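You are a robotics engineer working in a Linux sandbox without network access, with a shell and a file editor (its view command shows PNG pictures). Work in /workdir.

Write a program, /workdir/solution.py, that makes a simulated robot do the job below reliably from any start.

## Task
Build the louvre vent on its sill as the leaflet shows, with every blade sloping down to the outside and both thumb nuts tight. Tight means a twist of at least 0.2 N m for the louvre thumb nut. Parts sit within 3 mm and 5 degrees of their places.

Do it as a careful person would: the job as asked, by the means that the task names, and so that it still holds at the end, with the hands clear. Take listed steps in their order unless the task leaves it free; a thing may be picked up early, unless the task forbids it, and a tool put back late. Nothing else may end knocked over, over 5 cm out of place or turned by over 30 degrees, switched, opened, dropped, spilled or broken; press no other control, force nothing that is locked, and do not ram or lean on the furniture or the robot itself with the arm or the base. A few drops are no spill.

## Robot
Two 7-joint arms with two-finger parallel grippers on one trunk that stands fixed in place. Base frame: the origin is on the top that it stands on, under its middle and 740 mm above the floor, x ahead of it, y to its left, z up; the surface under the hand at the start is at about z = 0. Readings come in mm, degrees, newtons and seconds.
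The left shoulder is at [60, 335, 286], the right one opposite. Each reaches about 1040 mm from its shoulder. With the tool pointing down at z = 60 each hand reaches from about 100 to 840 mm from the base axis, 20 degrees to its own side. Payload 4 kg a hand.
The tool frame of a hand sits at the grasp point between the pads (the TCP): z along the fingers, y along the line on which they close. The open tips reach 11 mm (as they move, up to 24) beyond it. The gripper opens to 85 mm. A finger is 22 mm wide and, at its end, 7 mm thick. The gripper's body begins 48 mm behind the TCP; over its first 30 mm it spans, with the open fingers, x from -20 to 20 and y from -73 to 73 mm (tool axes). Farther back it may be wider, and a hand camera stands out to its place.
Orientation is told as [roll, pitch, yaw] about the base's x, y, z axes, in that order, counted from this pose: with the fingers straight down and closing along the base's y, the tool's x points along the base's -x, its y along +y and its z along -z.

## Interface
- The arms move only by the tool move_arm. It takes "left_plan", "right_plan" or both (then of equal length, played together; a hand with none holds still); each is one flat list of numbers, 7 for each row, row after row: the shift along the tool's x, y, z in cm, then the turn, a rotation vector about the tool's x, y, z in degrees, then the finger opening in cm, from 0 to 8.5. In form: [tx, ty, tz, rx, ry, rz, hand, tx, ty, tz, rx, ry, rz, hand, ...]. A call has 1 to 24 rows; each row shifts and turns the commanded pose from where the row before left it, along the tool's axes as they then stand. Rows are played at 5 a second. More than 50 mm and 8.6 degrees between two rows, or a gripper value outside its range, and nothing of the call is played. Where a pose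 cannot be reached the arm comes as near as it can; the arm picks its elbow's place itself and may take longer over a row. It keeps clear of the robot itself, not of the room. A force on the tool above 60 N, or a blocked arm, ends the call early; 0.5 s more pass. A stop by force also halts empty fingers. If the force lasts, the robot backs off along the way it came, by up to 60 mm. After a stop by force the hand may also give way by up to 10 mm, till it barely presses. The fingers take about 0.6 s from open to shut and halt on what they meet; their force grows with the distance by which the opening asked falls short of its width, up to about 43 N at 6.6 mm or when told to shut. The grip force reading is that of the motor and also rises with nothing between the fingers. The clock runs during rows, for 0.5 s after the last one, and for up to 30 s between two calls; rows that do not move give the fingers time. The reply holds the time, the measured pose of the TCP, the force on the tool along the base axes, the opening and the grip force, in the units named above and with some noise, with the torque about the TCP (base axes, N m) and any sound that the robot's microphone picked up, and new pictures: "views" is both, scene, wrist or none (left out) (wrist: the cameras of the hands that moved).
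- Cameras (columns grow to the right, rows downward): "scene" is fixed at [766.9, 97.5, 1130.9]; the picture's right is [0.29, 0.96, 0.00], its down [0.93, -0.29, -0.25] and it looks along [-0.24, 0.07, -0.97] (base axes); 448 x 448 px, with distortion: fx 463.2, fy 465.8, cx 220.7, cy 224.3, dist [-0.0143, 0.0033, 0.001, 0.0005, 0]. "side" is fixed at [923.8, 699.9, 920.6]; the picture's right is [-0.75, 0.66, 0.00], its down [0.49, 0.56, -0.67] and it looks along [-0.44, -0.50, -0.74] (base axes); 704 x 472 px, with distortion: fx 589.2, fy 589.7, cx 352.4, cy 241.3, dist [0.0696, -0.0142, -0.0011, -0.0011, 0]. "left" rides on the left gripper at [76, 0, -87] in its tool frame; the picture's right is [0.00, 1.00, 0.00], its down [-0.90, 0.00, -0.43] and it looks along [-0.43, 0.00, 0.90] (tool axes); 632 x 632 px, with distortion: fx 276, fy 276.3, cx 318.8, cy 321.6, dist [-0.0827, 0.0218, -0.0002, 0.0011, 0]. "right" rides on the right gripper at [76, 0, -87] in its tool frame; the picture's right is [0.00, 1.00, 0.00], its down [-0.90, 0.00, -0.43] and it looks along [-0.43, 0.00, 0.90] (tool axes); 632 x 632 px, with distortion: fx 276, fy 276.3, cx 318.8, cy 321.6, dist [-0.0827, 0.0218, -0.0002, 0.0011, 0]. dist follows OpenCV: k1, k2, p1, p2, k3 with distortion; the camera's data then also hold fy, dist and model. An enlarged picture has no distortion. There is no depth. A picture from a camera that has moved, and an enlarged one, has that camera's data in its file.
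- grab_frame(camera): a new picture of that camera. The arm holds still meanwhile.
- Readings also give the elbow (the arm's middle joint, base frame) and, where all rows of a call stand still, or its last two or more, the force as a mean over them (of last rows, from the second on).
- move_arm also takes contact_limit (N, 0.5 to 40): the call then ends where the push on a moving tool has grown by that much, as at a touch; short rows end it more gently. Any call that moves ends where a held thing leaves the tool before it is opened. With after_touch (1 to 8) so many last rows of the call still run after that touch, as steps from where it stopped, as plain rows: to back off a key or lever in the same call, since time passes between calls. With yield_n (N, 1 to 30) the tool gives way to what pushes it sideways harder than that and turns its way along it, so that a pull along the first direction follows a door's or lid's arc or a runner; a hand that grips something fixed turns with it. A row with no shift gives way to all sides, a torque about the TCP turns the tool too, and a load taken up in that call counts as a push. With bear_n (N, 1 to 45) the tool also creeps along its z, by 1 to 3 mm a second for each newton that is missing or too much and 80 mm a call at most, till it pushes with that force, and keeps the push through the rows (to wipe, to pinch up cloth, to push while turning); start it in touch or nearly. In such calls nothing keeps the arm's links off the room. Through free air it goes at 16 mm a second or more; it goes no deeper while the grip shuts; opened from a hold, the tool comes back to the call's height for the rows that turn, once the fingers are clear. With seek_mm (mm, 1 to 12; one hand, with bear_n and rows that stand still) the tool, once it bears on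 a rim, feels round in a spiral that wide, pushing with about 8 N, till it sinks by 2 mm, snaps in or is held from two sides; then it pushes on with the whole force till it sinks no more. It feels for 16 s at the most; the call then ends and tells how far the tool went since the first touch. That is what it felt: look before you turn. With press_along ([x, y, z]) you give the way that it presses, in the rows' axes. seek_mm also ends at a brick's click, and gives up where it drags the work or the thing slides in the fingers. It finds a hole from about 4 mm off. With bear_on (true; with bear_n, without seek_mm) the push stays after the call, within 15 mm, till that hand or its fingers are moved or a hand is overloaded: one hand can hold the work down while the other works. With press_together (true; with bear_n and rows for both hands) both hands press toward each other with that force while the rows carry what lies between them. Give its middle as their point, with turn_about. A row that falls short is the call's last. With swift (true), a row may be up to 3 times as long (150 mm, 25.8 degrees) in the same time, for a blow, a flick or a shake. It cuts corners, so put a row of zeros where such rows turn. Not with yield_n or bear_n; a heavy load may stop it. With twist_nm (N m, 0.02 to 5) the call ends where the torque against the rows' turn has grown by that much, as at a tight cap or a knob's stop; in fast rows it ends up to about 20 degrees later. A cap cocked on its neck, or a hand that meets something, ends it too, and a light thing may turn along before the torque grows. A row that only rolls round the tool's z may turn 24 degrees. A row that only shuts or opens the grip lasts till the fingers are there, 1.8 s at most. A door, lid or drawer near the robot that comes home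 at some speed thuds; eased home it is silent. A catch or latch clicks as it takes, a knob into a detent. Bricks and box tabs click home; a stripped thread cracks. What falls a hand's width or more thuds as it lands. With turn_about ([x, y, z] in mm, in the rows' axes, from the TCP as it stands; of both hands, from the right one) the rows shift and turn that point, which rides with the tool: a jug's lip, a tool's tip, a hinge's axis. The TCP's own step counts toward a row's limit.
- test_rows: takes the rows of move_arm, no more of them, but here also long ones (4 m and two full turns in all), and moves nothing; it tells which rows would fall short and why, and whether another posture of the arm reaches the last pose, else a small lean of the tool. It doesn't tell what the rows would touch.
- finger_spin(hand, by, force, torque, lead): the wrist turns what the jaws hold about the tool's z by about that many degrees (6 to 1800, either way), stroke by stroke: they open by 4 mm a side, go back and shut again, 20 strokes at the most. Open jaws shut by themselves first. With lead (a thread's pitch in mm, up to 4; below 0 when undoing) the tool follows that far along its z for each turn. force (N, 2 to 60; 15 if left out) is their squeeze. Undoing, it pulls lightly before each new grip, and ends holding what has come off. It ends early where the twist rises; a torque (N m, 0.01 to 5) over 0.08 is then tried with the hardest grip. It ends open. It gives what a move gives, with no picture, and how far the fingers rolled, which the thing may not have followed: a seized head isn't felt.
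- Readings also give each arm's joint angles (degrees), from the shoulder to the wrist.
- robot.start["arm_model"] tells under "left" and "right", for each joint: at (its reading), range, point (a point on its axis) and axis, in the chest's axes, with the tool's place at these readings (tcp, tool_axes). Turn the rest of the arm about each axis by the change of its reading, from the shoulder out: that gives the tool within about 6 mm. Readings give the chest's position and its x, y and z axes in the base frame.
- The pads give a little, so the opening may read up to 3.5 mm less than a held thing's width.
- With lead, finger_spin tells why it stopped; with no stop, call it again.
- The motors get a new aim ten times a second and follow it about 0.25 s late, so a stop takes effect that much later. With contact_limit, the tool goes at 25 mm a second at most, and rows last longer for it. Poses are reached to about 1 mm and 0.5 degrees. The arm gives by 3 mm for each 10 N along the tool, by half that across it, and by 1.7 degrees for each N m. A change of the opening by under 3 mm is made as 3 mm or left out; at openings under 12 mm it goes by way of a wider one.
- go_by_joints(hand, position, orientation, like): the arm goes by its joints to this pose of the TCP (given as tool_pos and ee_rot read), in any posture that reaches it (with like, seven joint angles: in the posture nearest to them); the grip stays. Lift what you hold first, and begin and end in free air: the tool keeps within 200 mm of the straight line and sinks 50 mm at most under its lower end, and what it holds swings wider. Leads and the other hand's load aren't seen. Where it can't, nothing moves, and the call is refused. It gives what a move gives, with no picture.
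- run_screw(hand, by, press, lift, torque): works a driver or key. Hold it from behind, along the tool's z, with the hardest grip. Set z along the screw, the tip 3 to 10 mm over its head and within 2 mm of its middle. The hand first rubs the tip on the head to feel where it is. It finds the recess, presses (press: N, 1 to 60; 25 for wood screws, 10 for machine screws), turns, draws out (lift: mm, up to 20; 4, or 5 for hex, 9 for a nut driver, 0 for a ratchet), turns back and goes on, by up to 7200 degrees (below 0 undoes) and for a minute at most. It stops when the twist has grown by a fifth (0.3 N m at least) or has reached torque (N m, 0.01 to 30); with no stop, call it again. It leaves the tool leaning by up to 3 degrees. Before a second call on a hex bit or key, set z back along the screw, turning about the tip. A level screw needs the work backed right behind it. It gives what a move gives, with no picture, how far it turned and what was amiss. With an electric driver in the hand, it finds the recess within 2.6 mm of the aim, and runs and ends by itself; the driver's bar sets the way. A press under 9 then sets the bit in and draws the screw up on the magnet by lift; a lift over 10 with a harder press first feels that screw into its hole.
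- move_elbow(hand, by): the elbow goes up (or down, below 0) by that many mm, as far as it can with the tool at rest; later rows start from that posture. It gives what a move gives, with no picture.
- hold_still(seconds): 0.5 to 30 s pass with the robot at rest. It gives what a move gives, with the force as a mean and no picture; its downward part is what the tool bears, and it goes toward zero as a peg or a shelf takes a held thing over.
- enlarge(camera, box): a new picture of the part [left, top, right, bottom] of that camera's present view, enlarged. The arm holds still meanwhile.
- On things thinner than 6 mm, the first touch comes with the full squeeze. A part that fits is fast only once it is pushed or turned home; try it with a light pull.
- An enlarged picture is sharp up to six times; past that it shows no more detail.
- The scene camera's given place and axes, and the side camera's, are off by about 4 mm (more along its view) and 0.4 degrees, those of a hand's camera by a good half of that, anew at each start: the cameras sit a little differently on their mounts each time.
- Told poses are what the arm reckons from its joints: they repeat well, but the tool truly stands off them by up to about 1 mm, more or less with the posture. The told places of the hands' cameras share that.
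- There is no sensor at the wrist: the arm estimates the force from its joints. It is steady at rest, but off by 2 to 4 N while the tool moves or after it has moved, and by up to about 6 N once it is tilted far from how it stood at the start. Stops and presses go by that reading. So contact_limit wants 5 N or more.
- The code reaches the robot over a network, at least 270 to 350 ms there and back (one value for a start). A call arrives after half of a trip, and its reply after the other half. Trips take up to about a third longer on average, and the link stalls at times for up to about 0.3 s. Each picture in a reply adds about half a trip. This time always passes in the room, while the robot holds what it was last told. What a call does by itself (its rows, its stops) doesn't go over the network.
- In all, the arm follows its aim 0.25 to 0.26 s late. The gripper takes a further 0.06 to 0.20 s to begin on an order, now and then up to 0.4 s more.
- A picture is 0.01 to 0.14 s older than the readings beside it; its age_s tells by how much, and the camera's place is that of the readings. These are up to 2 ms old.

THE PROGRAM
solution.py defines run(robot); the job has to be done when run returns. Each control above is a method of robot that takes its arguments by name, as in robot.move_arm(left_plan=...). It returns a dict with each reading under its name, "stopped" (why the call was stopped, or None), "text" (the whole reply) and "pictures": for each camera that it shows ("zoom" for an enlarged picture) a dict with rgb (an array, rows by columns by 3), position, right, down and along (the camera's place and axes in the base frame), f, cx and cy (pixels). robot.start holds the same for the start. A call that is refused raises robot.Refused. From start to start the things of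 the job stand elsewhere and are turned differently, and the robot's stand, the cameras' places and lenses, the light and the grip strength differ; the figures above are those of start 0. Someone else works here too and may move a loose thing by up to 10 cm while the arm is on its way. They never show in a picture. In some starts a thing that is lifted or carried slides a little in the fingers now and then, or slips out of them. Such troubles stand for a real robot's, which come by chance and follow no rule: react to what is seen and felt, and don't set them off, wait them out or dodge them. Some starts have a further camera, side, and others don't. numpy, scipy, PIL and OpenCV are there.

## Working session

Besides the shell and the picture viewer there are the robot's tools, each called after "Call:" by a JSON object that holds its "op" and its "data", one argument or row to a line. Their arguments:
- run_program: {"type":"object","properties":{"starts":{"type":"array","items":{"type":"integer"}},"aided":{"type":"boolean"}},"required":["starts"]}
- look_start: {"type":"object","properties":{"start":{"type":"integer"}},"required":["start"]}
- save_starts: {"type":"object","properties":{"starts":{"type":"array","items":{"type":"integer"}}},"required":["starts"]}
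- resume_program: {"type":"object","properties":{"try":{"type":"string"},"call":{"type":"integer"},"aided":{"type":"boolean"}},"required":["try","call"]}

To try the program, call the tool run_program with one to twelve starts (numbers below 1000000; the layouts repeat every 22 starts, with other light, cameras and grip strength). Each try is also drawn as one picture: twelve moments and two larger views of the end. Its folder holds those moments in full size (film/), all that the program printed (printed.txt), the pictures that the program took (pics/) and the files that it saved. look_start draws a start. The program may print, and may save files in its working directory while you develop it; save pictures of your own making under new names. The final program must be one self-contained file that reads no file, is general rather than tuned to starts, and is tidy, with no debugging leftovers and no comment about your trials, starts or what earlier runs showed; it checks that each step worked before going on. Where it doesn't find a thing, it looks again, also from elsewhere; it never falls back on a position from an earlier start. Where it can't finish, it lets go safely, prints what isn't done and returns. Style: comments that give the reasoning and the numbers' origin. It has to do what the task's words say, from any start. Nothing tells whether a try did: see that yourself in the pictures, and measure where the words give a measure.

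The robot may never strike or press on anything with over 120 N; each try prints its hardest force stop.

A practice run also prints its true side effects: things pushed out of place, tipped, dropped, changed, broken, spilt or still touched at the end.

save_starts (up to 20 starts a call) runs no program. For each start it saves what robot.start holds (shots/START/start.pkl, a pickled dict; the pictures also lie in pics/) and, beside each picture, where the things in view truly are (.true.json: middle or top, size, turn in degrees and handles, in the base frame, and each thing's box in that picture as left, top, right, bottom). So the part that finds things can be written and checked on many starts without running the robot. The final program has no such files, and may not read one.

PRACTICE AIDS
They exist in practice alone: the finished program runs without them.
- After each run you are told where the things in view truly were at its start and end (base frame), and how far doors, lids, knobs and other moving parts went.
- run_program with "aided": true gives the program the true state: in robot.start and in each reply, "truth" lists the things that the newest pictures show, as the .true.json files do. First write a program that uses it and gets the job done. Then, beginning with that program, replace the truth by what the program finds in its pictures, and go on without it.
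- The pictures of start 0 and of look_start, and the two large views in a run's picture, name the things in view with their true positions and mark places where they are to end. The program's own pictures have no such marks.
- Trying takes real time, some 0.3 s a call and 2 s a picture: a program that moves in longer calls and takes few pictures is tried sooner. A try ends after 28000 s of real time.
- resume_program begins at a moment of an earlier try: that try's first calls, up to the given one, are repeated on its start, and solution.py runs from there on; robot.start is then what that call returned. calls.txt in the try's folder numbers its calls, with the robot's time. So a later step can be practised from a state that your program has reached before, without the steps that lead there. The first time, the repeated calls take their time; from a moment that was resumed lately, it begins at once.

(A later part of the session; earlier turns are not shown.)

```bash
cd /workdir && cat src/c_vision.py
```

```text
# -------------------------------------------------------------------------------------- vision

BINS = 8    # edge directions told apart in the search
CAMERA_SLACK = (2.0, 2.0, 3.0, 0.3, 0.3, 0.3)   # how far a hand's camera may sit off its told pose


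class Picture:
    """One picture with its camera.  Work is done on the logarithm of the colours, so that an
    edge or a hue counts the same in shade as in light."""

    def __init__(self, data, wood=None, fix=np.eye(4)):
        self.told = pose(data['position'], Rotation.from_matrix(
            np.array([data['right'], data['down'], data['along']]).T).as_matrix())
        self.focal = np.array([data['f'], data.get('fy', data['f'])])
        self.centre = np.array([data['cx'], data['cy']])
        self.dist = data.get('dist')
        self.rgb = np.asarray(data['rgb'], np.uint8)
        self.size = np.array(self.rgb.shape[1::-1])
        self.free = np.ones(self.rgb.shape[:2], np.uint8)   # 0 where the robot is in the way
        self.bias = np.eye(4)   # how far off this camera usually sees the sill
        self.cache = {}
        self.set_fix(fix)
        self.wood = self.table_colour(wood)

    def set_fix(self, fix):
        self.frame = self.told @ fix
        self.eye = self.frame[:3, 3]

    def project(self, points, frame=None):
        frame = self.frame if frame is None else frame
        local = (points - frame[:3, 3]) @ frame[:3, :3]
        xy = np.clip(local[..., :2] / np.maximum(local[..., 2:], 1.0), -2, 2)
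        if self.dist is not None:
            k1, k2, p1, p2, k3 = self.dist
            x, y = xy[..., 0], xy[..., 1]
            r = x * x + y * y
            grow = 1 + r * (k1 + r * (k2 + r * k3))
            xy = np.stack([x * grow + 2 * p1 * x * y + p2 * (r + 2 * x * x),
                           y * grow + p1 * (r + 2 * y * y) + 2 * p2 * x * y], -1)
        return xy * self.focal + self.centre

    def scale(self, point):
        """Pixels per mm at a point."""
        return self.focal[0] / max((point - self.eye) @ self.frame[:3, 2], 30.0)

    def sample(self, image, uv, smooth=True):
        maps = np.ascontiguousarray(uv, np.float32).reshape(-1, uv.shape[-2], 2)
        out = cv2.remap(image, maps, None, cv2.INTER_LINEAR if smooth else cv2.INTER_NEAREST,
                        borderMode=cv2.BORDER_REPLICATE if smooth else cv2.BORDER_CONSTANT)
        return out.reshape(uv.shape[:-1] + image.shape[2:])

    def shows(self, points):
        uv = self.project(points)
        return (self.sample(self.free, uv, False) > 0) & ((uv > 3) & (uv < self.size - 4)).all(-1)

    def outline(self, corners):
        ahead = ((corners - self.eye) @ self.frame[:3, 2]).max() > 0
        return cv2.convexHull((self.project(corners) if ahead else np.zeros((1, 2))).astype(np.int32))

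    def cover(self, corners):
        """Marks the outline of something that hides what lies behind it."""
        cv2.fillConvexPoly(self.free, self.outline(corners), 0)

    def smooth(self, blur, part=np.s_[:]):
        # The offset of 10 grey levels keeps the grain of black areas from counting as edges.
        return cv2.GaussianBlur(self.rgb[part].astype(np.float32), (0, 0), blur) + 10

    def log(self, blur, step=1):
        return np.log(self.smooth(blur)[::step, ::step])

    def table_colour(self, known):
        """The table's colour, against which all others are told: the warmest third of what lies
        in front of the robot, or what matches the hue that this camera is known to give it."""
        if known is None:
            log = self.log(1.0)
            grid = np.stack(np.meshgrid(np.arange(60, 620, 6.0), np.arange(-350, 400, 6.0), [0.0]), -1).reshape(-1, 3)
            colours = self.sample(log, self.project(grid))[self.shows(grid)]
            colours = colours if len(colours) > 200 else log[::6, ::6].reshape(-1, 3)
            warmth = colours @ [2, -1, -1]
            return np.median(colours[warmth >= np.percentile(warmth, 65)], 0)
        colours = self.log(1.0, 6).reshape(-1, 3) - known
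        alike = np.abs(colours - colours[:, 1:2]).max(1) < 0.08
        return known + (np.median(colours[alike, 1]) if alike.sum() > 300 else 0)

    def paint(self, colour, uv):
        """How much these pixels look like this colour, 0 to 1.  Against the table, the parts'
        red/green and blue/green ratios measure (logarithms): green -0.7, 0.1; holders -0.17, 0.4;
        blades -0.1, 0.2; brass 0, -0.4."""
        if colour not in self.cache:
            d = self.log(1.0) - self.wood.astype(np.float32)
            light, red, blue = d[..., 1], d[..., 0] - d[..., 1], d[..., 2] - d[..., 1]
            plain = ramp(red, -0.45, -0.3)
            self.cache[colour] = np.uint8(255 * {
                'green': lambda: ramp(-red - 0.4 * blue, 0.1, 0.28),
                'black': lambda: plain * ramp(blue, 0.1, 0.24) * ramp(-light, 0.15, 0.55),
                'grey': lambda: plain * ramp(blue, 0.12, 0.26) * ramp(light, -1.1, -0.7),
                'cream': lambda: plain * ramp(blue - red, 0.08, 0.2) * ramp(-blue, -0.42, -0.32) * ramp(light, -0.6, 0.1),
                'brass': lambda: np.maximum(ramp(-blue, 0.08, 0.25), ramp(light, 0.45, 0.7)) * plain,
            }[colour]())
        return self.sample(self.cache[colour], uv) / np.float32(255)

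    def evidence(self, tolerance):
        """For each edge direction, how surely (0 to 255) there is such an edge within this many
        pixels; and how many pixels make one cell of these maps."""
        step = max(1, round(tolerance / 1.4))
        spread = tolerance > 0.5
        if (step, spread) not in self.cache:
            log = self.log(max(0.8, 0.5 * step), step)
            gx, gy = cv2.Sobel(log, -1, 1, 0, scale=0.25), cv2.Sobel(log, -1, 0, 1, scale=0.25)
            xx, xy, yy = (gx * gx).mean(2), (gx * gy).mean(2), (gy * gy).mean(2)
            maps = []
            for a in np.arange(BINS) * np.pi / BINS:
                c, s = np.float32(np.cos(a)), np.float32(np.sin(a))
                across = np.maximum(c * c * xx + 2 * c * s * xy + s * s * yy, 0)
                edge = np.maximum(np.sqrt(across) - 1.5 * np.sqrt(np.maximum(xx + yy - across, 0)) - 0.015, 0)
                edge = edge / (edge + 0.07)
                if spread:
                    edge = 0.7 * cv2.dilate(edge, cv2.getStructuringElement(cv2.MORPH_CROSS, (3, 3))) + 0.3 * cv2.blur(edge, (3, 3))
                maps.append(np.uint8(255 * edge))
            self.cache[step, spread] = np.array(maps)
        return self.cache[step, spread], step


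def edge_samples(picture, shape, T, others=(), most=None):
    """The shape's visible edge samples: points, pixels, normals in the picture (pointing out of
    the shape where they are outline), whether they are outline, and how much each counts."""
    index, outline = shape.edges_seen(T, picture.eye, others)
    points = carry(T, shape.points[index])
    uv = picture.project(points)
    along = picture.project(points + 0.2 * shape.tangents[index] @ T[:3, :3].T) - uv
    normals = along[:, ::-1] * [1, -1] / np.maximum(np.linalg.norm(along, axis=1, keepdims=True), 1e-9)
    out = picture.project(points + 0.2 * shape.faces[index].sum(1) @ T[:3, :3].T) - uv
    normals[(normals * out).sum(1) < 0] *= -1
    weights = shape.length[index] * np.where(shape.rim[index], 1.5, np.where(outline, 1.0, 0.6))
    # The edges across a long part are short, but they alone tell where it is lengthwise.
    spread = (normals.T * weights) @ normals / max(weights.sum(), 1e-9) + 0.01 * np.eye(2)
    weights *= np.sqrt((normals @ np.linalg.inv(spread) * normals).sum(1))
    if most and len(index) > most:
        keep = np.searchsorted(np.cumsum(weights) / weights.sum(), (np.arange(most) + 0.5) / most)
        return points[keep], uv[keep], normals[keep], outline[keep], np.ones(most)
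    return points, uv, normals, outline, weights


def match(picture, shape, T, shifts, tolerance, others=()):
    """How well the shape fits the picture, 0 to 1, for each of these shifts (n, 3) of its pose.

    Edges count most; its colour has to fill the outline and to end there.  What is hidden or
    outside the picture counts as a poor match, so that a clear view wins over a doubtful one."""
    points, uv, normals, outline, weights = edge_samples(picture, shape, T, others, 160)
    if len(points) < 12:
        return np.zeros(len(shifts))
    scale = picture.scale(points.mean(0))
    maps, step = picture.evidence(tolerance * scale)

    def shifted(points, uv):
        rates = np.stack([picture.project(points + e) - uv for e in np.eye(3)], 1)
        return (uv[:, None] + shifts @ rates).astype(np.float32)

    def mean(values, uv, weights, unknown):
        seen = picture.sample(picture.free, uv, False)
        return weights @ np.where(seen, values, unknown) / max(weights.sum(), 1e-9)

    at = shifted(points, uv)
    bins = np.round(np.arctan2(normals[:, 1], normals[:, 0]) * BINS / np.pi).astype(int) % BINS
    cell = np.clip(np.rint(at / step).astype(np.int32), 0, np.array(maps.shape[:0:-1]) - 1)
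    edges = mean(maps[bins[:, None], cell[..., 1], cell[..., 0]] / 255, at, weights, 0.3)
    body = carry(T, shape.inside)
    body = body[~blocked(body, picture.eye, others)]
    fill = beyond = 0.5
    if len(body):
        within = shifted(body, picture.project(body))
        fill = mean(picture.paint(shape.colour, within), within, np.ones(len(body)), 0.4)
    if outline.any():
        past = at[outline] + (normals[outline] * (2 + 2 * tolerance * scale))[:, None].astype(np.float32)
        beyond = mean(picture.paint(shape.colour, past), past, np.ones(len(past)), 0.5)
    return edges * (0.35 + 0.65 * fill) * (1 - 0.3 * beyond)


def search(pictures, shape, T, axis, turns, plane, reach, step, others=()):
    """The best match among turns about an axis through the shape's middle and shifts of up to
    reach along the two directions of a plane.  Gives the score and the pose."""
    steps = np.arange(-round(reach / step), round(reach / step) + 1) * step
    shifts = np.array(list(itertools.product(steps, steps))) @ np.array(plane)
    middle = pose(carry(T, shape.middle))
    best = (-1.0, T)
    for degrees in turns:
        turned = middle @ turn(axis, degrees) @ inverse(middle) @ T
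        scores = np.mean([match(p, shape, turned, shifts, 0.7 * step, others) for p in pictures], 0)
        if scores.max() > best[0]:
            best = (float(scores.max()), pose(shifts[scores.argmax()]) @ turned)
    return best


def home_in(pictures, shape, T, axis, plane, reach, swing, others=(), finest=0.6):
    """search in ever finer steps, from a pose that is right within reach and swing."""
    middle = carry(T, shape.middle)
    finest = max(finest, 0.7 / max(p.scale(middle) for p in pictures))
    arm = np.linalg.norm(np.cross(carry(T, shape.corners) - middle, axis), axis=1).max()
    step = max(reach / 6, finest)
    while True:
        degrees = np.degrees(1.6 * step / arm)
        n = int(np.ceil(swing / degrees))
        turns = np.arange(-n, n + 1) * swing / max(n, 1)
        score, T = search(pictures, shape, T, axis, turns, plane, reach, step, others)
        if step <= finest:
            return score, T
        reach, swing, step = 1.5 * step, min(swing, 1.2 * degrees), max(step / 2.5, finest)


def proposals(pictures, shape, rest, middle, reach, count):
    """Poses on the table, within reach of middle, where the shape's colour fills its outline.

    The pictures are laid out on level planes, where moving the shape only shifts its points."""
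    cell = 4.0 if shape.radius < 100 else 7.0
    pad = int(shape.radius / cell) + 6
    n = int(reach / cell)
    steps = np.arange(-n - pad, n + pad + 1) * cell
    grid = np.stack(np.meshgrid(middle[0] + steps, middle[1] + steps, indexing='ij'), -1)
    rest = pose(-carry(rest, shape.middle) * [1, 1, 0]) @ rest
    inside, corners = carry(rest, shape.inside), carry(rest, shape.corners)
    (x0, y0, _), (x1, y1, top) = corners.min(0) - 9, corners.max(0) + [9, 9, 0]
    around = [(x, y, top) for s in np.linspace(0, 1, 5) for x, y in (
        (x0 + s * (x1 - x0), y0), (x0 + s * (x1 - x0), y1), (x0, y0 + s * (y1 - y0)), (x1, y0 + s * (y1 - y0)))]
    around, against = (carry(rest, shape.stripes[1]), 1.0) if shape.stripes else (around, 0.7)
    points = np.r_[inside, around]
    weights = np.r_[np.full(len(inside), 1 / len(inside)), np.full(len(around), -against / len(around))]
    rise = max(8.0, top / 8)
    levels = np.round(points[:, 2] / rise).astype(int)
    planes = {}
    for level in set(levels):
        at = np.dstack([grid, np.full(grid.shape[:2], level * rise)])
        total, views = 0.02, 0.1
        for picture in pictures:
            uv = picture.project(at)
            # Steep views count most: in them things hide least of each other.
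            seen = picture.sample(picture.free, uv, False) * unit(picture.eye - at)[..., 2] ** 4
            total, views = total + seen * picture.paint(shape.colour, uv), views + seen
        planes[level] = cv2.blur((total / views).astype(np.float32), (2, 2))
    yaws = np.arange(0, 360, 30 if shape.radius < 40 else 15 if shape.radius < 100 else 6)
    scores = np.zeros((len(yaws), 2 * n + 1, 2 * n + 1), np.float32)
    for score, yaw in zip(scores, yaws):
        cells = np.round(carry(turn(Z, yaw), points)[:, :2] / cell).astype(int).clip(-pad, pad) + pad
        for (i, j), level, weight in zip(cells, levels, weights):
            score += np.float32(weight) * planes[level][i:i + 2 * n + 1, j:j + 2 * n + 1]
    best = scores.max(0)
    peaks = np.argwhere((best >= ndimage.maximum_filter(best, 7)) & (best > 0.06))
    peaks = sorted(peaks, key=lambda p: -best[tuple(p)])[:count]
    return [shift(*grid[i + pad, j + pad]) @ turn(Z, yaws[scores[:, i, j].argmax()]) @ rest for i, j in peaks]


def in_sight(picture, shape, T, others=()):
    """The share of the shape that the picture would show."""
    body = carry(T, shape.inside)
    return np.mean(picture.shows(body) & ~blocked(body, picture.eye, others))


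def best_views(pictures, shape, T, others=(), most=3):
    """The pictures that show most of the shape, largest and from above."""
    middle = carry(T, shape.middle)
    worth = [in_sight(p, shape, T, others) ** 2 * np.sqrt(min(p.scale(middle), 2)) * unit(p.eye - middle)[2]
             for p in pictures]
    return [pictures[k] for k in np.argsort(worth)[::-1][:most] if worth[k] > max(0.5 * max(worth), 0.1)]


def in_the_way(things, shape, T, pictures):
    """The solids of those things that may hide some of the shape in these pictures."""
    middle, solids = carry(T, shape.middle), []
    rays = np.concatenate([np.linspace(middle, middle + 400 * unit(p.eye - middle), 30) for p in pictures])
    for thing in things:
        if point_gaps(rays, thing.boxes()).min() < shape.radius + 15:
            solids += thing.solids()
    return solids


def detect(pictures, kind, middle, reach, count, rest=np.eye(4), things=()):
    """Up to count (score, pose) of a kind of thing that rests on the table, the best first.
< truncated lines 277-330 >
        return np.maximum(said, 0.2 * picture.sample(self.hides, uv, False) - 0.3) * picture.sample(self.open, uv, False)

    def rate(self, shape, axes, middles, tolerance):
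        """How well the shape accounts for the picture in each of many poses, right within tolerance mm."""
        picture, tolerance = self.picture, tolerance * self.picture.scale(middles.mean(0))
        eyes = (picture.eye - middles)[:, None] @ axes + shape.middle

        def placed(points):
            return (points - shape.middle) @ axes.swapaxes(1, 2) + middles[:, None]

        # The fill counts by the area that it covers, so it is best where it covers all there is.
        points, normals = shape.skin
        colour = picture.sample(cv2.GaussianBlur(self.colour, (0, 0), 0.5 * tolerance), picture.project(placed(points)), False)
        fill = 4 * (np.maximum((unit(eyes - points) * normals).sum(-1), 0) * colour).mean(1)
        some = np.nonzero(shape.sharp)[0]
        some = some[np.linspace(0, len(some) - 1, 64).astype(int)]
        shown = (((eyes - shape.points[some])[:, :, None] * shape.faces[some]).sum(-1) > 0).any(-1)
        edges = self.edges(placed(shape.points[some]), shape.tangents[some] @ axes.swapaxes(1, 2), tolerance)
        return 0.5 * fill + 2 * (edges * shown).mean(1)

    def segments(self):
        """The longest straight edges that nothing known accounts for, as rays (n, 2, 3) to their ends."""
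        picture = self.picture
        grey = np.uint8(np.clip(110 * (picture.log(0.6).mean(2) - 3.2), 0, 255))
        found = cv2.createLineSegmentDetector().detect(grey)[0]
        ends = np.zeros((1, 2, 2), np.float32) if found is None else found.reshape(-1, 2, 2)
        new = picture.sample(self.open, np.linspace(ends[:, 0], ends[:, 1], 12, axis=1), False).mean(1)
        ends = ends[np.argsort(-np.linalg.norm(ends[:, 1] - ends[:, 0], axis=1) * ramp(new, 0.3, 0.6))[:100]]
        xy = cv2.undistortPoints(((ends - picture.centre) / picture.focal).reshape(-1, 1, 2), np.eye(3),
                                 np.array(picture.dist if picture.dist is not None else np.zeros(5), float))
        return np.c_[xy[:, 0], np.ones(len(xy))].reshape(-1, 2, 3) @ picture.frame[:3, :3].T


def straight_edges(clues, middle, reach, longest, count):
    """Straight edges in space, (n, 2, 3), that no known thing accounts for.  Any two segments from
    two pictures give one; those are kept that all pictures bear out best."""
    lines = []
    for (eye, rays), (other, others) in itertools.permutations([(c.picture.eye, c.segments()) for c in clues], 2):
        normals = np.cross(others[:, 0], others[:, 1])
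        depths = ((other - eye) @ normals.T) / (rays @ normals.T + 1e-12)
        ends = (eye + depths[..., None] * rays[:, :, None]).swapaxes(1, 2)
        # The second segment has to show the same stretch of the line, or nearly.
        shared = (unit(ends.mean(2) - other) * unit(others.mean(1))).sum(-1) > (unit(others[:, 0]) * unit(others[:, 1])).sum(1)
        lines.append(ends[shared])
    lines = np.concatenate(lines)
    lengths = np.linalg.norm(lines[:, 1] - lines[:, 0], axis=1)
    within = (np.abs(lines[..., 2] - 110) < 114) & (np.linalg.norm(lines[..., :2] - middle[:2], axis=-1) < reach)
    lines = lines[within.all(1) & (lengths > longest / 8) & (lengths < 1.1 * longest)][:30000]
    if not len(lines):
        return lines
    points, run = np.linspace(lines[:, 0], lines[:, 1], 12, axis=1), lines[:, 1] - lines[:, 0]
    said = sum(clue.edges(points, unit(run)[:, None], 1.4).mean(1) for clue in clues)
    return lines[np.argsort(-said * np.linalg.norm(run, axis=1) ** 0.5)[:count]]


def patches(clues, middle, reach, count):
    """The places, on the table or above it, where the pictures agree on colour that nothing known
    accounts for; the plainest first."""
    steps = np.arange(-reach, reach, 7.0)
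    grid = np.stack(np.meshgrid(middle[0] + steps, middle[1] + steps, np.arange(3, CEILING + 20, 9), indexing='ij'), -1)
    votes = np.zeros(grid.shape[:3], np.float32)
    for clue in clues:
        for k in range(grid.shape[2]):
            votes[..., k] += clue.picture.sample(clue.colour, clue.picture.project(grid[:, :, k]), False)
    votes = ndimage.gaussian_filter(votes, 0.7) - grid[..., 2] / 1000
    peaks = np.argwhere((votes >= ndimage.maximum_filter(votes, 11)) & (votes > 0.3))
    return [grid[tuple(p)] for p in sorted(peaks, key=lambda p: -votes[tuple(p)])[:count]]


def detect_askew(pictures, kind, middle, reach, things, random):
    """As detect, for a part that may lie anyhow and on other things.  Poses are drawn that put an
    edge of it on a straight edge, or its body on a patch of its colour; then they are bred: the
    best are kept and varied, ever more finely."""
    shape = SHAPES[kind]
    if len(pictures) < 2:
        return []
    clues = [Clues(picture, shape.colour, things) for picture in pictures]
    size = np.ptp(shape.corners, axis=0) / 2
    arms = np.sqrt((size ** 2).sum() - size ** 2)   # how far it reaches out from each of its axes
    axes, middles = [], []
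    for line in straight_edges(clues, middle, reach, 2 * size.max(), 40) if kind != 'nut' else ():
        k = random.choice(np.nonzero(shape.sharp)[0], 300)
        run = unit(line[1] - line[0]) * random.choice((-1, 1), (300, 1))
        # A half turn about the line midway between two directions takes the one to the other.
        turns = Rotation.from_rotvec(run * random.uniform(0, 2 * np.pi, (300, 1))) * Rotation.from_rotvec(
            np.pi * unit(run + shape.tangents[k] + 1e-9))
        axes.append(turns.as_matrix())
        middles.append(line.mean(0) - turns.apply(shape.points[k] - shape.middle))
    for place in patches(clues, middle, reach, 4):
        turns = Rotation.random(1000, random)
        axes.append(turns.as_matrix())
        middles.append(place + turns.apply(random.uniform(-0.7, 0.7, (1000, 3)) * size))
    if not axes:
        return []
    axes, middles = np.concatenate(axes), np.concatenate(middles)
    quarters = Rotation.create_group('O')
    quarters = quarters[np.argsort(quarters.magnitude())]
    for tolerance in np.repeat([4.5, 3, 2, 1.3], 6):
        sunk = np.maximum((axes[:, 2] @ (shape.middle - shape.corners).T).max(1) - middles[:, 2], 0)
        scores = np.concatenate([sum(clue.rate(shape, axes[k:k + 1200], middles[k:k + 1200], tolerance) for clue in clues)
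                                 for k in range(0, len(axes), 1200)]) - sunk / 10
        # Up to six families are kept, each of poses with much the same ends.
        order, families = np.argsort(-scores), []
        while len(order) and len(families) < 6:
            reaches = np.abs(axes[order] * size).sum(2)
            kin = np.linalg.norm(np.c_[middles[order] - middles[order[0]], reaches - reaches[0]], axis=1) < 0.4 * shape.radius
            families.append(order[kin][:8])
            order = order[~kin]
        best = np.concatenate(families)
        parents = np.r_[best, random.choice(best, 1100)]
        change = random.normal(0, 1, (len(parents), 6)) * (random.random((len(parents), 6)) < 0.5)
        change *= tolerance * np.exp(random.normal(-0.2, 0.8, (len(parents), 1)))
        # A part looks much the same after a quarter or half turn, so some are turned that far.
        flips = quarters[random.integers(24, size=len(parents)) * (random.random(len(parents)) < 0.15)]
        turns = (flips * Rotation.from_rotvec(change[:, 3:] / arms)).as_matrix()
        change[:len(best)], turns[:len(best)] = 0, np.eye(3)
        winners = [pose(middles[family[0]], axes[family[0]]) @ pose(-shape.middle) for family in families]
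        middles = middles[parents] + (axes[parents] @ (change[:, :3] * np.sqrt(size / size.min()))[..., None])[..., 0]
        axes = axes[parents] @ turns
    found = []
    for T in winners:
        others = in_the_way(things, shape, T, pictures)
        T = refine(pictures, shape, T, np.r_[3, 3, 3, np.degrees(3 / arms)], 3, others)[0]
        if can_rest(shape, T, things):
            found.append(home_in(pictures, shape, T, Z, (X, Y), 1, 0, others))
    return sorted(found, key=lambda f: -f[0])


def can_rest(shape, T, things):
    """Whether a part in this pose would touch the table or a known thing, and reach into neither."""
    body, edges = carry(T, shape.inside), carry(T, shape.points)
    buried = [(body @ planes[:, :3].T + planes[:, 3]).max(1) < -0.5 for thing in things for planes in thing.solids()]
    gap = hand_clearance(T[None], shape.boxes, np.concatenate([t.boxes() for t in things]))[0]
    return edges[:, 2].min() > -2.5 and np.any(buried, 0).mean() < 0.07 and gap < 6


def find_leaflet(pictures):
    """The leaflet's pose, by the layout of its print: the outline alone is too often hidden.
    Gives it as detect does; the score is the factor by which it beats the best pose elsewhere."""
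    x, up = np.meshgrid(np.arange(-200, 201, 12.5), np.arange(10, 300, 17.0))
    ink = np.clip(sum(share * ramp(x, a - 6, a + 6) * ramp(-x, -b - 6, -b + 6) * ramp(up, c - 6, c + 6)
                      * ramp(-up, -d - 6, -d + 6) for a, b, c, d, share in PRINT), 0, 1)
    ink -= ndimage.gaussian_filter(ink, 1.8)
    points = carry(LEAN_BACK, np.dstack([x, 0 * x, up]))
    cell, pad = 7.0, 42
    grid = np.stack(np.meshgrid(np.arange(-350 - pad * cell, 950 + pad * cell, cell),
                                np.arange(-750 - pad * cell, 750 + pad * cell, cell), indexing='ij'), -1)
    n, m = grid.shape[0] - 2 * pad, grid.shape[1] - 2 * pad
    planes = np.zeros((len(points),) + grid.shape[:2], np.float32)
    for picture in pictures:
        grey = picture.log(1.5)[..., 1].copy()
        for plane, row in zip(planes, points):
            at = np.dstack([grid, np.full(grid.shape[:2], row[0, 2])])
            light = picture.sample(grey, picture.project(at))
            plane += picture.shows(at) * np.tanh(3 * (cv2.GaussianBlur(light, (0, 0), 3.5) - light))
    yaws = np.arange(0, 360, 3)
    scores = np.zeros((len(yaws), n, m), np.float32)
    for score, yaw in zip(scores, yaws):
        cells = np.round(carry(turn(Z, yaw), points)[..., :2] / cell).astype(int) + pad
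        for row, k in zip(*np.nonzero(np.abs(ink) > 0.12)):
            i, j = cells[row, k]
            score += np.float32(ink[row, k]) * planes[row, i:i + n, j:j + m]
    k, i, j = np.unravel_index(scores.argmax(), scores.shape)
    best = scores.max()
    scores[:, max(i - 6, 0):i + 7, max(j - 6, 0):j + 7] = 0
    T = shift(*grid[i + pad, j + pad]) @ turn(Z, yaws[k])
    return [(best / scores.max(), refine(pictures, SHAPES['leaflet'], T, (8, 8, 0, 0, 0, 3), 14)[0])]


def overlap(kind_a, A, kind_b, B):
    a, b = move_boxes(A, SHAPES[kind_a].boxes), move_boxes(B, SHAPES[kind_b].boxes)
    return box_gaps(np.repeat(a, len(b), 0), np.tile(b, (len(a), 1))).min() < (8 if kind_a == kind_b == 'blade' else -5)


def edges_across(picture, uv, normals, span, width):
    """The edges within span pixels along each normal: their offsets and strengths, (n, k) each."""
    step = max(0.5, span / 14)
    t = np.arange(-16, 17) * step
    sideways = np.linspace(-width, width, 5)[:, None, None, None] * (normals[:, None, ::-1] * [1, -1])
    at = uv[:, None] + t[:, None] * normals[:, None] + sideways
    (left, top), (right, bottom) = (np.maximum(limit, 0).astype(int) for limit in (at.min((0, 1, 2)) - 4, at.max((0, 1, 2)) + 5))
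    profile = picture.sample(picture.smooth(max(0.6, 0.8 * step), np.s_[top:bottom, left:right]), at - (left, top)).mean(0)
    slope = np.linalg.norm(profile[:, 2:] - profile[:, :-2], axis=-1)
    before, here, after = slope[:, :-2], slope[:, 1:-1], slope[:, 2:]
    peak = (here > before) & (here >= after)
    offsets = t[2:-2] + step * np.where(peak, (before - after) / np.minimum(2 * (before + after - 2 * here), -1e-6), 0)
    contrast = np.maximum(here / np.linalg.norm(profile[:, 2:-2], axis=-1) - 0.012, 0)
    return offsets, peak * contrast / (contrast + 0.08)


def refine(pictures, shape, T, slack, span, others=(), frame=None, calibrate=False):
    """Least-squares fit of the shape's edges to the pictures, from a pose that is right within
    span mm.  slack: how far the pose may be off (0: not at all) along and about the axes of frame,
    else its own through its middle.  With calibrate, the camera's seat on the hand is fitted too.

    Gives the pose and the share of the visible edges that was found on it."""
    first, pivot = T, pose(shape.middle) if frame is None else inverse(T) @ frame
    prior = np.r_[np.maximum(slack, 1e-4), CAMERA_SLACK if calibrate else np.full(6, 1e-4)]
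    share = 0.0
    for blur in span * 0.5 ** np.arange(1, max(2.5, np.log2(span / 0.12))):
        lines = []
        for picture in pictures:
            points, uv, normals, _, worth = edge_samples(picture, shape, T, others)
            keep = picture.shows(points) if len(points) else []
            if np.sum(keep) < 5:
                continue
            points, uv, normals, worth = points[keep], uv[keep], normals[keep], worth[keep]
            scale = picture.scale(points.mean(0))
            sigma = max(blur * scale, 0.5)
            offsets, strengths = edges_across(picture, uv, normals, 3 * sigma, min(0.4 * shape.length.mean() * scale, 8))
            # How each point's place across its edge changes with the pose and with the camera's seat.
            pull = np.stack([((picture.project(points + 0.1 * e) - uv) * normals).sum(1) for e in np.eye(3)], 1) * 10
            rates = [sign * np.c_[pull @ F[:3, :3], np.radians(np.cross(points - F[:3, 3], pull)) @ F[:3, :3]]
                     for sign, F in ((1, T @ pivot), (-1, picture.frame))]
            # A picture's errors are not independent: it counts as 35 points at the most.
            worth *= min(len(points), 35) / worth.sum()
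            lines.append((np.hstack(rates), offsets, strengths, np.full(len(points), sigma), worth))
        if not lines:
            return T, 0.0
        rates, offsets, strengths, sigma, worth = (np.concatenate(a) for a in zip(*lines))
        fix = inverse(pictures[0].told) @ pictures[0].frame
        gone = np.r_[apart(first @ pivot, T @ pivot), apart(np.eye(4), fix) * calibrate]
        change = np.zeros(12)
        for _ in range(6):
            near = strengths * np.exp(-0.5 * ((offsets - (rates @ change)[:, None]) / sigma[:, None]) ** 2)
            total = near.sum(1)
            weights = worth * total / (total + 0.15) / sigma ** 2
            change = np.linalg.solve((rates.T * weights) @ rates + np.diag(prior ** -2.0),
                                     (rates.T * weights) @ ((near * offsets).sum(1) / (total + 1e-9)) - gone / prior ** 2)
        share = float(worth @ (total > 0.1) / worth.sum())
        T = T @ pivot @ twist(change[:6]) @ inverse(pivot)
        if calibrate:
            for picture in pictures:
                picture.set_fix(fix @ twist(change[6:]))
    return T, share
```

```bash
cd /workdir && sed -n 272,333p src/c_vision.py; cat src/d_arm.py
```

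```text
    return solids


def detect(pictures, kind, middle, reach, count, rest=np.eye(4), things=()):
    """Up to count (score, pose) of a kind of thing that rests on the table, the best first.
    things: what is known to be there; it hides what is behind it and takes up its room."""
    shape = SHAPES[kind]
    small = shape.radius < 100
    found = []
    for T in proposals(pictures, shape, rest, middle, reach, 2 * count + 6):
        centre = carry(T, shape.middle)
        if any(point_gaps(centre[None], thing.boxes()).min() < 1 for thing in things if thing.kind != 'rack'):
            continue
        views = best_views(pictures, shape, T, in_the_way(things, shape, T, pictures))
        if views:
            others = in_the_way(things, shape, T, views)
            swing = 0 if spins_freely(kind, T) else 180 if shape.radius < 40 else 12
            for flip in (0, 180) if kind == 'sill' else (0,):
                found.append(home_in(views, shape, T @ turn(Z, flip), Z, (X, Y), 12 if small else 30, swing, others, 1.0))
    kept = []
    for score, T in sorted(found, key=lambda f: -f[0]):
        taken = [(kind, other) for _, other in kept] + [(t.kind, t.pose) for t in things if t.kind != 'rack']
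        if not any(overlap(kind, T, *other) for other in taken):
            kept.append((score, T))
    return kept[:count]


class Clues:
    """What a picture says for (above 0) or against a part being at each pixel.  Where a known thing
    could pass for the part it says nothing, and where one could hide it, nothing against it."""

    def __init__(self, picture, colour, things):
        self.picture = picture
        self.hides, alike, taken = (1 - picture.free for _ in range(3))
        for thing in (t for t in things if t.kind != 'rack'):
            width = max(2, round(1.5 * picture.scale(thing.middle())))
            masks = [self.hides, alike, taken]
            if thing.kind != 'leaflet':
                masks = masks[:1 + ({thing.shape.colour, colour} in ({colour}, {'grey', 'black'}))]
                points, uv, normals = edge_samples(picture, thing.shape, thing.pose, in_the_way(things, thing.shape, thing.pose, [picture]))[:3]
                along = normals[:, None, ::-1] * [[1, -1], [-1, 1]] * 2 * picture.scale(thing.middle())
                cv2.polylines(taken, np.int32(uv[:, None] + along + 0.5), False, 1, width + 1)
            for mask, lump in itertools.product(masks, thing.shape.lumps):
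                outline = picture.outline(carry(thing.pose, lump))
                cv2.fillConvexPoly(mask, outline, 1)
                cv2.polylines(mask, [outline], True, 1, 2 * width)
        pixels = np.dstack(np.meshgrid(*map(np.arange, picture.size)))
        self.colour = np.float32(np.maximum(picture.paint(colour, pixels) - 0.4, self.hides - 1.0) * (1 - alike))
        self.open = 1 - taken

    def edges(self, points, tangents, tolerance):
        """What it says about edges that run through these points, right within tolerance pixels."""
        picture = self.picture
        uv = picture.project(points)
        along = picture.project(points + tangents) - uv
        maps, step = picture.evidence(tolerance)
        bins = np.round(np.arctan2(-along[..., 0], along[..., 1]) * BINS / np.pi).astype(int) % BINS
        cell = np.clip(np.rint(uv / step).astype(int), 0, np.array(maps.shape[:0:-1]) - 1)
        said = maps[bins, cell[..., 1], cell[..., 0]] / 255 - 0.3
        return np.maximum(said, 0.2 * picture.sample(self.hides, uv, False) - 0.3) * picture.sample(self.open, uv, False)

    def rate(self, shape, axes, middles, tolerance):
# ----------------------------------------------------------------------------------------- arms

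CEILING = 205.0     # nothing on the table but the leaflet stands higher than the studs
CAMERA = pose((76, 0, -87), np.array([Y, unit((-0.902, 0, -0.432)), unit((-0.432, 0, 0.902))]).T)
# The pole in the robot's middle with its clamp, and the arms' bases (measured in pictures).
POLE = np.array([box((-20, 20), (-20, 20), (0, 1200)), box((-46, 46), (-46, 46), (0, 130))])
# The robot does not let an arm reach round the back of the pole.
BEHIND = box((-400, 0), (-20, 20), (0, 1200))
BASE = {s: column(60, s * 330, 46, (0, 300)) for s in (1, -1)}
BASES = np.r_[BASE[1], BASE[-1]]
# The arm that is not at work waits out to its own side, well above the table.
PARKED = {s: pose((117, s * 655, 380), turn(Z, 180)[:3, :3] @ DOWN) for s in (1, -1)}
PARKING = {s: np.r_[column(60, s * 330, 56, (230, 770)), [box((0, 170), (s * 370, s * 730), (300, 770))]] for s in (1, -1)}


def tip_reach(gap):
    """How far the finger tips stand beyond the TCP: they swing on links 57 mm long."""
    return np.sqrt(57.15 ** 2 - (gap / 2 - 5.4) ** 2) - 32.6


@functools.cache
def hand_boxes(gap):
    """The gripper in its tool frame, measured in pictures of it from the side.  The first two
    boxes are the pads; the first seven are what its own camera sees."""
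    tip, half = tip_reach(gap), gap / 2
    return np.array([box((-11, 11), (s * half, s * (half + 12)), (tip - 40, tip)) for s in (-1, 1)] + [
        box((-15, 15), (s * half, s * (half + 32)), (tip - 62, tip - 40)) for s in (-1, 1)] + [
        box((-19, 19), (s * max(half - 10, 0), s * (half + 42)), (-52, min(tip - 60, -39))) for s in (-1, 1)] + [
        box((-19, 19), (-63 - gap / 8, 63 + gap / 8), (-103, -49)),     # palm and links
        box((-54, -30), (-18, 18), (-122, -85)),                        # the box opposite the camera
        box((-13, 13), (-14, 14), (-26, 0), CAMERA @ turn(Z, 90)),      # the camera
        box((-38, 72), (-12, 12), (-135, -100)),                        # its stalk
        box((35, 80), (-44, 44), (-168, -138))])                        # the housing above it


def hand_clearance(poses, boxes, obstacles, floor=0.0, most=40.0):
    """The least gap, up to most, between boxes that ride on the tool and the obstacles or the floor."""
    moved = move_boxes(poses, boxes)
    lowest = moved[..., 2] - (np.abs(moved[..., 12:15]) * moved[..., 3:6]).sum(-1)
    least = np.minimum(lowest.min(1) - floor, most)
    flat = moved.reshape(-1, 15)
    if len(obstacles):
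        i, k = np.nonzero(point_gaps(flat[:, :3], obstacles) < most + np.linalg.norm(flat[:, 3:6], axis=1)[:, None])
        if len(i):
            np.minimum.at(least, i // len(boxes), box_gaps(flat[i], obstacles[k]))
    return least


class Chain:
    """One arm's kinematics, from the model that the robot gives.  Works on rows of joint angles."""

    def __init__(self, model, chest):
        self.at = np.array(model['at'], float)
        self.low, self.high = np.array(model['range'], float).T
        self.point = carry(chest, model['point'])
        self.axis = unit(model['axis']) @ chest[:3, :3].T
        self.tool = chest @ pose(model['tcp'], Rotation.from_matrix(np.array(model['tool_axes']).T).as_matrix())
        # With all joints at zero the arm stands straight up; its axes are then along z, y, z, ...
        tool, points, axes = (a[0] for a in self.forward(np.zeros((1, 7))))
        self.sign = np.sign(axes[np.arange(7), [2, 1, 2, 1, 2, 1, 2]])
        self.upright = tool[:3, :3].round()
        self.shoulder = np.r_[points[0, :2], points[1, 2]]
        self.upper, self.fore, self.hand = np.diff([points[1, 2], points[3, 2], points[5, 2], tool[2, 3]])

    def forward(self, q):
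        """Tool poses, and each joint's point and axis."""
        n = len(q)
        turns = Rotation.from_rotvec(((q - self.at)[..., None] * self.axis).reshape(-1, 3), degrees=True)
        turns = turns.as_matrix().reshape(n, 7, 3, 3)
        T = np.tile(np.eye(4), (n, 1, 1))
        points, axes = np.zeros((2, n, 7, 3))
        for j in range(7):
            points[:, j] = T[:, :3, :3] @ self.point[j] + T[:, :3, 3]
            axes[:, j] = T[:, :3, :3] @ self.axis[j]
            T[:, :3, :3] = T[:, :3, :3] @ turns[:, j]
            T[:, :3, 3] = points[:, j] - T[:, :3, :3] @ self.point[j]
        return T @ self.tool, points, axes

    def follow(self, q, goals, rounds=3):
        """Least joint motion from q to the goal poses, as the arm itself does it, and what is left over."""
        for k in range(rounds + 1):
            T, points, axes = self.forward(q)
            miss = np.c_[(goals[:, :3, 3] - T[:, :3, 3]) / 300,
                         Rotation.from_matrix(goals[:, :3, :3] @ T[:, :3, :3].swapaxes(1, 2)).as_rotvec()]
            if k == rounds:
                return q, 300 * np.linalg.norm(miss, axis=1)
            J = np.concatenate([np.cross(axes, T[:, None, :3, 3] - points) / 300, axes], 2)
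            step = J @ np.linalg.solve(J.swapaxes(1, 2) @ J + 4e-4 * np.eye(6), miss[..., None])
            q = q + np.degrees(step[..., 0]).clip(-25, 25)

    def postures(self, goals, swivel):
        """Joint angles for the goal poses with the elbow swung out of the upright by swivel degrees."""
        def about(axis, a):
            return Rotation.from_rotvec(a[:, None] * axis).as_matrix()

        wrist = goals[:, :3, 3] - self.hand * goals[:, :3, 2] - self.shoulder
        far = np.linalg.norm(wrist, axis=1).clip(150, self.upper + self.fore - 1)[:, None]
        line = unit(wrist)
        side = unit(np.cross(Z, line) + 1e-9)
        a = np.radians(swivel)[:, None]
        ahead = (self.upper ** 2 - self.fore ** 2 + far ** 2) / (2 * far)
        elbow = ahead * line + np.sqrt(np.maximum(self.upper ** 2 - ahead ** 2, 0)) * (
            np.cos(a) * np.cross(line, side) + np.sin(a) * side)
        back = np.where((elbow[:, :2] * wrist[:, :2]).sum(1) < 0, -1, 1)
        q1 = np.arctan2(back * elbow[:, 1], back * elbow[:, 0])
        q2 = back * np.arccos(unit(elbow)[:, 2])
        R = about(Z, q1) @ about(Y, q2)
        fore = (unit(far * line - elbow)[:, None] @ R)[:, 0]
        q3, q4 = np.arctan2(fore[:, 1], fore[:, 0]), np.arccos(fore[:, 2].clip(-1, 1))
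        M = (R @ about(Z, q3) @ about(Y, q4)).swapaxes(1, 2) @ goals[:, :3, :3] @ self.upright.T
        bend = np.where(M[:, 0, 2] < -0.3 * np.abs(M[:, 1, 2]), -1, 1)
        q5, q7 = np.arctan2(bend * M[:, 1, 2], bend * M[:, 0, 2]), np.arctan2(bend * M[:, 2, 1], -bend * M[:, 2, 0])
        q6 = bend * np.arccos(M[:, 2, 2].clip(-1, 1))
        return self.follow(np.degrees(np.c_[q1, q2, q3, q4, q5, q6, q7]) * self.sign, goals, 5)

    def spare(self, q):
        """Degrees left to the nearest joint limit; a nearly straight elbow counts as one."""
        return np.minimum(np.minimum(q - self.low, self.high - q).min(-1), (q[..., 3] - 12) / 2)

    def balls(self, q):
        """Tool poses, and the links as balls: middles (n, k, 3) and radii; upper arm first."""
        T, points, _ = self.forward(q)
        ends = (points[:, 1], points[:, 3], points[:, 5], T[:, :3, 3] - 128 * T[:, :3, 2])
        middles, radii = [], []
        for a, b, n, radius, joint in zip(ends, ends[1:], (7, 7, 7), (48, 44, 41), (60, 50, 44)):
            middles += [a + (b - a) * k / n for k in range(1, n + 1)]
            radii += [radius] * (n - 1) + [joint]
        return T, np.stack(middles, 1), np.array(radii, float)


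class Arm:
    """One arm: where it is, where it was told to be, and its moves."""

    def __init__(self, robot, name):
        start = robot.start
        self.robot, self.name, self.side = robot, name, 1 if name == 'left' else -1
        self.chain = Chain(start['arm_model'][name], pose(start['chest position'], np.array(start['chest axes']).T))
        self.lens = Picture(start['pictures'][name])
        self.fix = np.eye(4)    # from the camera's told pose to its true one
        self.bias = np.eye(4)   # from the sill's known place to where this arm saw it
        self.wood = None        # the table's colour in this camera
        self.offset = np.eye(4)         # from the tool's readings to where its camera's place puts it
        self.load = np.zeros((0, 15))   # what it holds, as boxes in the tool frame
        self.width = 0.0                # and how wide that is between the fingers
        self.back = []                  # the poses through which it gets back to the height of travel
        self.parked = False
        self.read(start)
        self.aim, self.opening = self.tool, 85.0

    def read(self, reply):
        def get(key):
            return np.array(reply[f'{self.name}_{key}'], float)

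        axes = Rotation.from_euler('xyz', get('ee_rot'), degrees=True).as_matrix() @ DOWN
        self.tool = self.offset @ pose(get('tool_pos'), axes)
        self.q, self.force, self.moment = get('joint angles'), get('ft_force'), get('moment')
        self.gap = float(get('finger_gap'))
        return reply

    def grips(self, width):
        # The pads give by up to 3.5 mm; on a thin blade they cannot give by half of it.
        return width - min(4.5, width / 2) < self.gap < width + 2

    def call(self, control, **arguments):
        """Works one of the robot's controls.  Gives why it was stopped, or None."""
        try:
            self.reply = self.read(getattr(self.robot, control)(**arguments))
        except self.robot.Refused as refusal:
            raise Refusal(f'{control} was refused: {refusal}') from None
        stopped = self.reply['stopped']
        if self.width and (self.gap < self.width and not self.grips(self.width) or 'left the tool' in str(stopped)):
            self.aim = self.tool
            raise Slipped(f'it slipped out of the {self.name} hand')
        return stopped

    def let_go(self, opening):
        self.load, self.width = self.load[:0], 0.0
        self.move(opening=opening, rest=1)

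    def picture(self, around=None):
        """A new picture from the hand's camera; with around, an enlargement that takes in these points."""
        if around is None:
            reply = self.robot.grab_frame(camera=self.name)
        else:
            uv = self.lens.project(around, self.tool @ CAMERA).clip(0, self.lens.size)
            half = np.clip(np.ptp(uv, axis=0).max() / 2 + 12, 53, self.lens.size.min() / 2)    # 53: six times
            middle = np.clip((uv.min(0) + uv.max(0)) / 2, half, self.lens.size - half)
            reply = self.robot.enlarge(camera=self.name, box=[int(v) for v in np.r_[middle - half, middle + half]])
        picture = Picture(reply['pictures'][self.name if around is None else 'zoom'], self.wood, self.fix)
        self.wood = picture.wood if self.wood is None else self.wood
        # The tool's readings and the camera's told place differ by about a millimetre that changes
        # slowly with the posture.  Things are placed by pictures, so the camera's word holds.
        change = pose(carry(picture.told, -CAMERA[:3, 3] @ CAMERA[:3, :3]) - self.tool[:3, 3])
        self.offset, self.tool, self.aim = change @ self.offset, change @ self.tool, change @ self.aim
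        return picture

    def settle(self):
        """In free air, what the arm is off its aim by stays the same over a short way: so the next
        move is reckoned from where it truly is."""
        self.aim = self.tool

    def boxes(self):
        """The arm as an obstacle for the other one."""
        T, middles, radii = self.chain.balls(self.q[None])
        links = [box(*(m[:, None] + [-r, r])) for m, r in zip(middles[0], radii + 10)]
        return np.r_[links, move_boxes(T[0], np.r_[hand_boxes(round(self.gap)), self.load])]

    def link_clearance(self, q, obstacles, floor=0.0):
        """Tool poses, and the least gap between the links and the obstacles, the floor, the arm's
        own base or the room behind the robot, of which nothing is known."""
        T, middles, radii = self.chain.balls(q)
        flat = middles.reshape(-1, 3)
        own, other = BASE[self.side], BASE[-self.side]
        gaps = point_gaps(flat, np.r_[obstacles, other, [BEHIND]]).min(1).reshape(len(q), -1) - radii
        gaps[:, 9:] = np.minimum(gaps, point_gaps(flat, own).min(1).reshape(len(q), -1) - radii)[:, 9:]
        gaps = np.minimum(gaps, np.minimum(middles[..., 2] - floor, middles[..., 0] + 330) - radii)
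        folded = np.linalg.norm(middles[:, -1, None] - middles[:, :4], axis=-1).min(1) - 130
        return T, np.minimum(gaps.min(1), folded)

    def rows(self, goals, opening, step):
        rows, at = [], self.aim
        for goal in goals:
            n = int(max(1, np.ceil(distance(at, goal) / step), np.ceil(angle(at, goal) / min(8.0, step / 4))))
            for a, b in itertools.pairwise([between(at, goal, k / n) for k in range(n + 1)]):
                rows.append(np.r_[apart(a, b) * [0.1, 0.1, 0.1, 1, 1, 1], opening / 10])
            at = goal
        return rows

    def move(self, *goals, opening=None, step=30.0, rest=0, **options):
        """Straight moves through the goal poses, then rest rows standing still.  Gives why the
        move was stopped, or None."""
        self.opening = self.opening if opening is None else opening
        rows = self.rows(goals, self.opening, step) + [np.r_[np.zeros(6), self.opening / 10]] * rest
        goal = goals[-1] if goals else self.aim
        for k in range(0, len(rows), 24):
            plan = [float(v) for v in np.concatenate(rows[k:k + 24])]
            stopped = self.call('move_arm', **{f'{self.name}_plan': plan}, **options)
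            if stopped:
                self.aim = self.tool
                return stopped
        # An arm that falls short carries on from where it is, not from what it was told.
        short = distance(self.tool, goal) > 8 or angle(self.tool, goal) > 3
        self.aim = self.tool if short else goal
        return 'the arm fell short' if short else None

    def go_by_joints(self, q):
        goal = self.chain.forward(q[None])[0][0]
        self.parked, self.back = False, []
        try:
            stopped = self.call('go_by_joints', hand=self.name, position=goal[:3, 3].tolist(), like=q.tolist(),
                                orientation=Rotation.from_matrix(goal[:3, :3] @ DOWN).as_euler('xyz', degrees=True).tolist())
        except Refusal:
            # The same way, in short straight steps.
            stopped = self.move(*self.chain.forward(np.linspace(self.q, q, int(np.abs(q - self.q).max() / 6) + 2))[0][1:])
        self.aim = self.tool
        if stopped or distance(self.tool, goal) > 10:
            raise Trouble(f'the {self.name} arm was stopped on its way: {stopped}')


def line_of(goals, step):
    """Poses along the straight moves through the goals, at most step apart."""
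    lines = [(a, b, int(max(distance(a, b) / step, angle(a, b) / 8)) + 1) for a, b in itertools.pairwise(goals)]
    return np.array([between(a, b, k / n) for a, b, n in lines for k in range(n)] + [goals[-1]])


def posture_merit(arm, q, miss, obstacles):
    """1 with 20 degrees left at every joint and 30 mm round the links; 0 or less will not do."""
    gap = arm.link_clearance(q, obstacles)[1]
    return np.min([(arm.chain.spare(q) - 4) / 16, (gap - 6) / 24, np.where(miss < 1, 1, -1)], 0).clip(None, 1)


def best_posture(arm, tools, obstacles):
    """The posture in which to begin the straight moves through these tool poses, and its merit."""
    swivel = np.array([0.0, -15, 15, -30, 30, -50, 50])
    first, miss = arm.chain.postures(np.tile(tools[0], (len(swivel), 1, 1)), swivel)
    q, merit = first, posture_merit(arm, first, miss, obstacles)
    for T in line_of(tools, 35)[1:]:
        if merit.max() <= 0:
            break
        was = q
        q, miss = arm.chain.follow(q, np.tile(T, (len(q), 1, 1)), 2)
        # Joints that have to swing far for a short step are near a singular posture.
        merit = np.min([merit, posture_merit(arm, q, miss, obstacles), (45 - np.abs(q - was).max(1)) / 30], 0)
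    merit *= 1 - np.abs(swivel) / 400
    return first[merit.argmax()], merit.max()


def route(arm, goal, obstacles, random, floor=CEILING, margin=25.0):
    """Postures that lead to the goal posture through free air above the floor height."""
    boxes = np.r_[hand_boxes(round(arm.gap)), arm.load]
    tall = obstacles[[box_corners(b)[:, 2].max() > floor for b in obstacles]]
    around = np.r_[tall, BASES]

    def gaps(q):
        T, links = arm.link_clearance(q, tall, floor)
        upright = np.where(T[:, 2, 2] < -0.3, 99, -99)   # what is held is not swung about
        return np.min([links, hand_clearance(T, boxes, around, floor), upright], 0)

    ends = np.array([arm.q, goal])
    at_ends = gaps(ends)

    def steps(a, b):
        return np.linspace(a, b, int(np.abs(b - a).max() / 3) + 2)

    def free(a, b):
        # Near an end that is itself close to something, the margin may be that small.
        q = steps(a, b)
        need = (at_ends - 1.5 + 0.5 * np.abs(q[:, None] - ends).max(2)).min(1)
        return (gaps(q) > np.minimum(need, margin)).all()

    def raised(q, by):
        T = arm.chain.forward(q[None])[0]
        return arm.chain.follow(q[None], shift(z=by) @ T)[0][0].clip(arm.chain.low + 3, arm.chain.high - 3)

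    def tree_search():
        trees = [[(arm.q, None)], [(goal, None)]]
        for k in range(1500):
            target = raised(ends[0] + random.random() * (ends[1] - ends[0]), 80)
            target = (target + random.normal(0, 10 + k / 25, 7)).clip(arm.chain.low + 6, arm.chain.high - 6)
            linked = []
            for tree in trees:
                near = int(np.argmin([np.linalg.norm((q - target)[:6]) for q, _ in tree]))
                for share in (1, 0.4, 0.15):
                    q = tree[near][0] + share * (target - tree[near][0])
                    if free(tree[near][0], q):
                        tree.append((q, near))
                        linked.append(share == 1)
                        break
            if linked == [True, True]:
                halves = [[], []]
                for tree, half in zip(trees, halves):
                    node = len(tree) - 1
                    while node is not None:
                        half.append(tree[node][0])
                        node = tree[node][1]
                return halves[0][::-1] + halves[1][1:]
        raise Trouble(f'no free way for the {arm.name} arm')

    simple = [[arm.q, goal]] + [[arm.q, raised(ends.mean(0), h), goal] for h in (50, 100, 170)]
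    simple += [[arm.q, raised(arm.q, h), raised(goal, h), goal] for h in (50, 100, 170)]
    way = next((w for w in simple if all(free(a, b) for a, b in itertools.pairwise(w))), None) or tree_search()
    short = [way[0]]
    while len(way) > 1:
        k = next(k for k in range(len(way) - 1, 0, -1) if k == 1 or free(way[0], way[k]))
        way = way[k:]
        short.append(way[0])

    def pieces(a, b):
        # go_by_joints takes only ways that keep within 200 mm of straight and sink 50 mm at most,
        # and it does not turn a joint the long way round.
        p = arm.chain.forward(np.linspace(a, b, 9))[0][:, :3, 3]
        bulge = np.linalg.norm(p - np.linspace(p[0], p[-1], 9), axis=1).max()
        if bulge < 140 and p[:, 2].min() > min(p[0, 2], p[-1, 2]) - 30 and np.abs(b - a).max() < 175:
            return [b]
        return pieces(a, (a + b) / 2) + pieces((a + b) / 2, b)

    return [q for a, b in itertools.pairwise(short) for q in pieces(a, b)]
```

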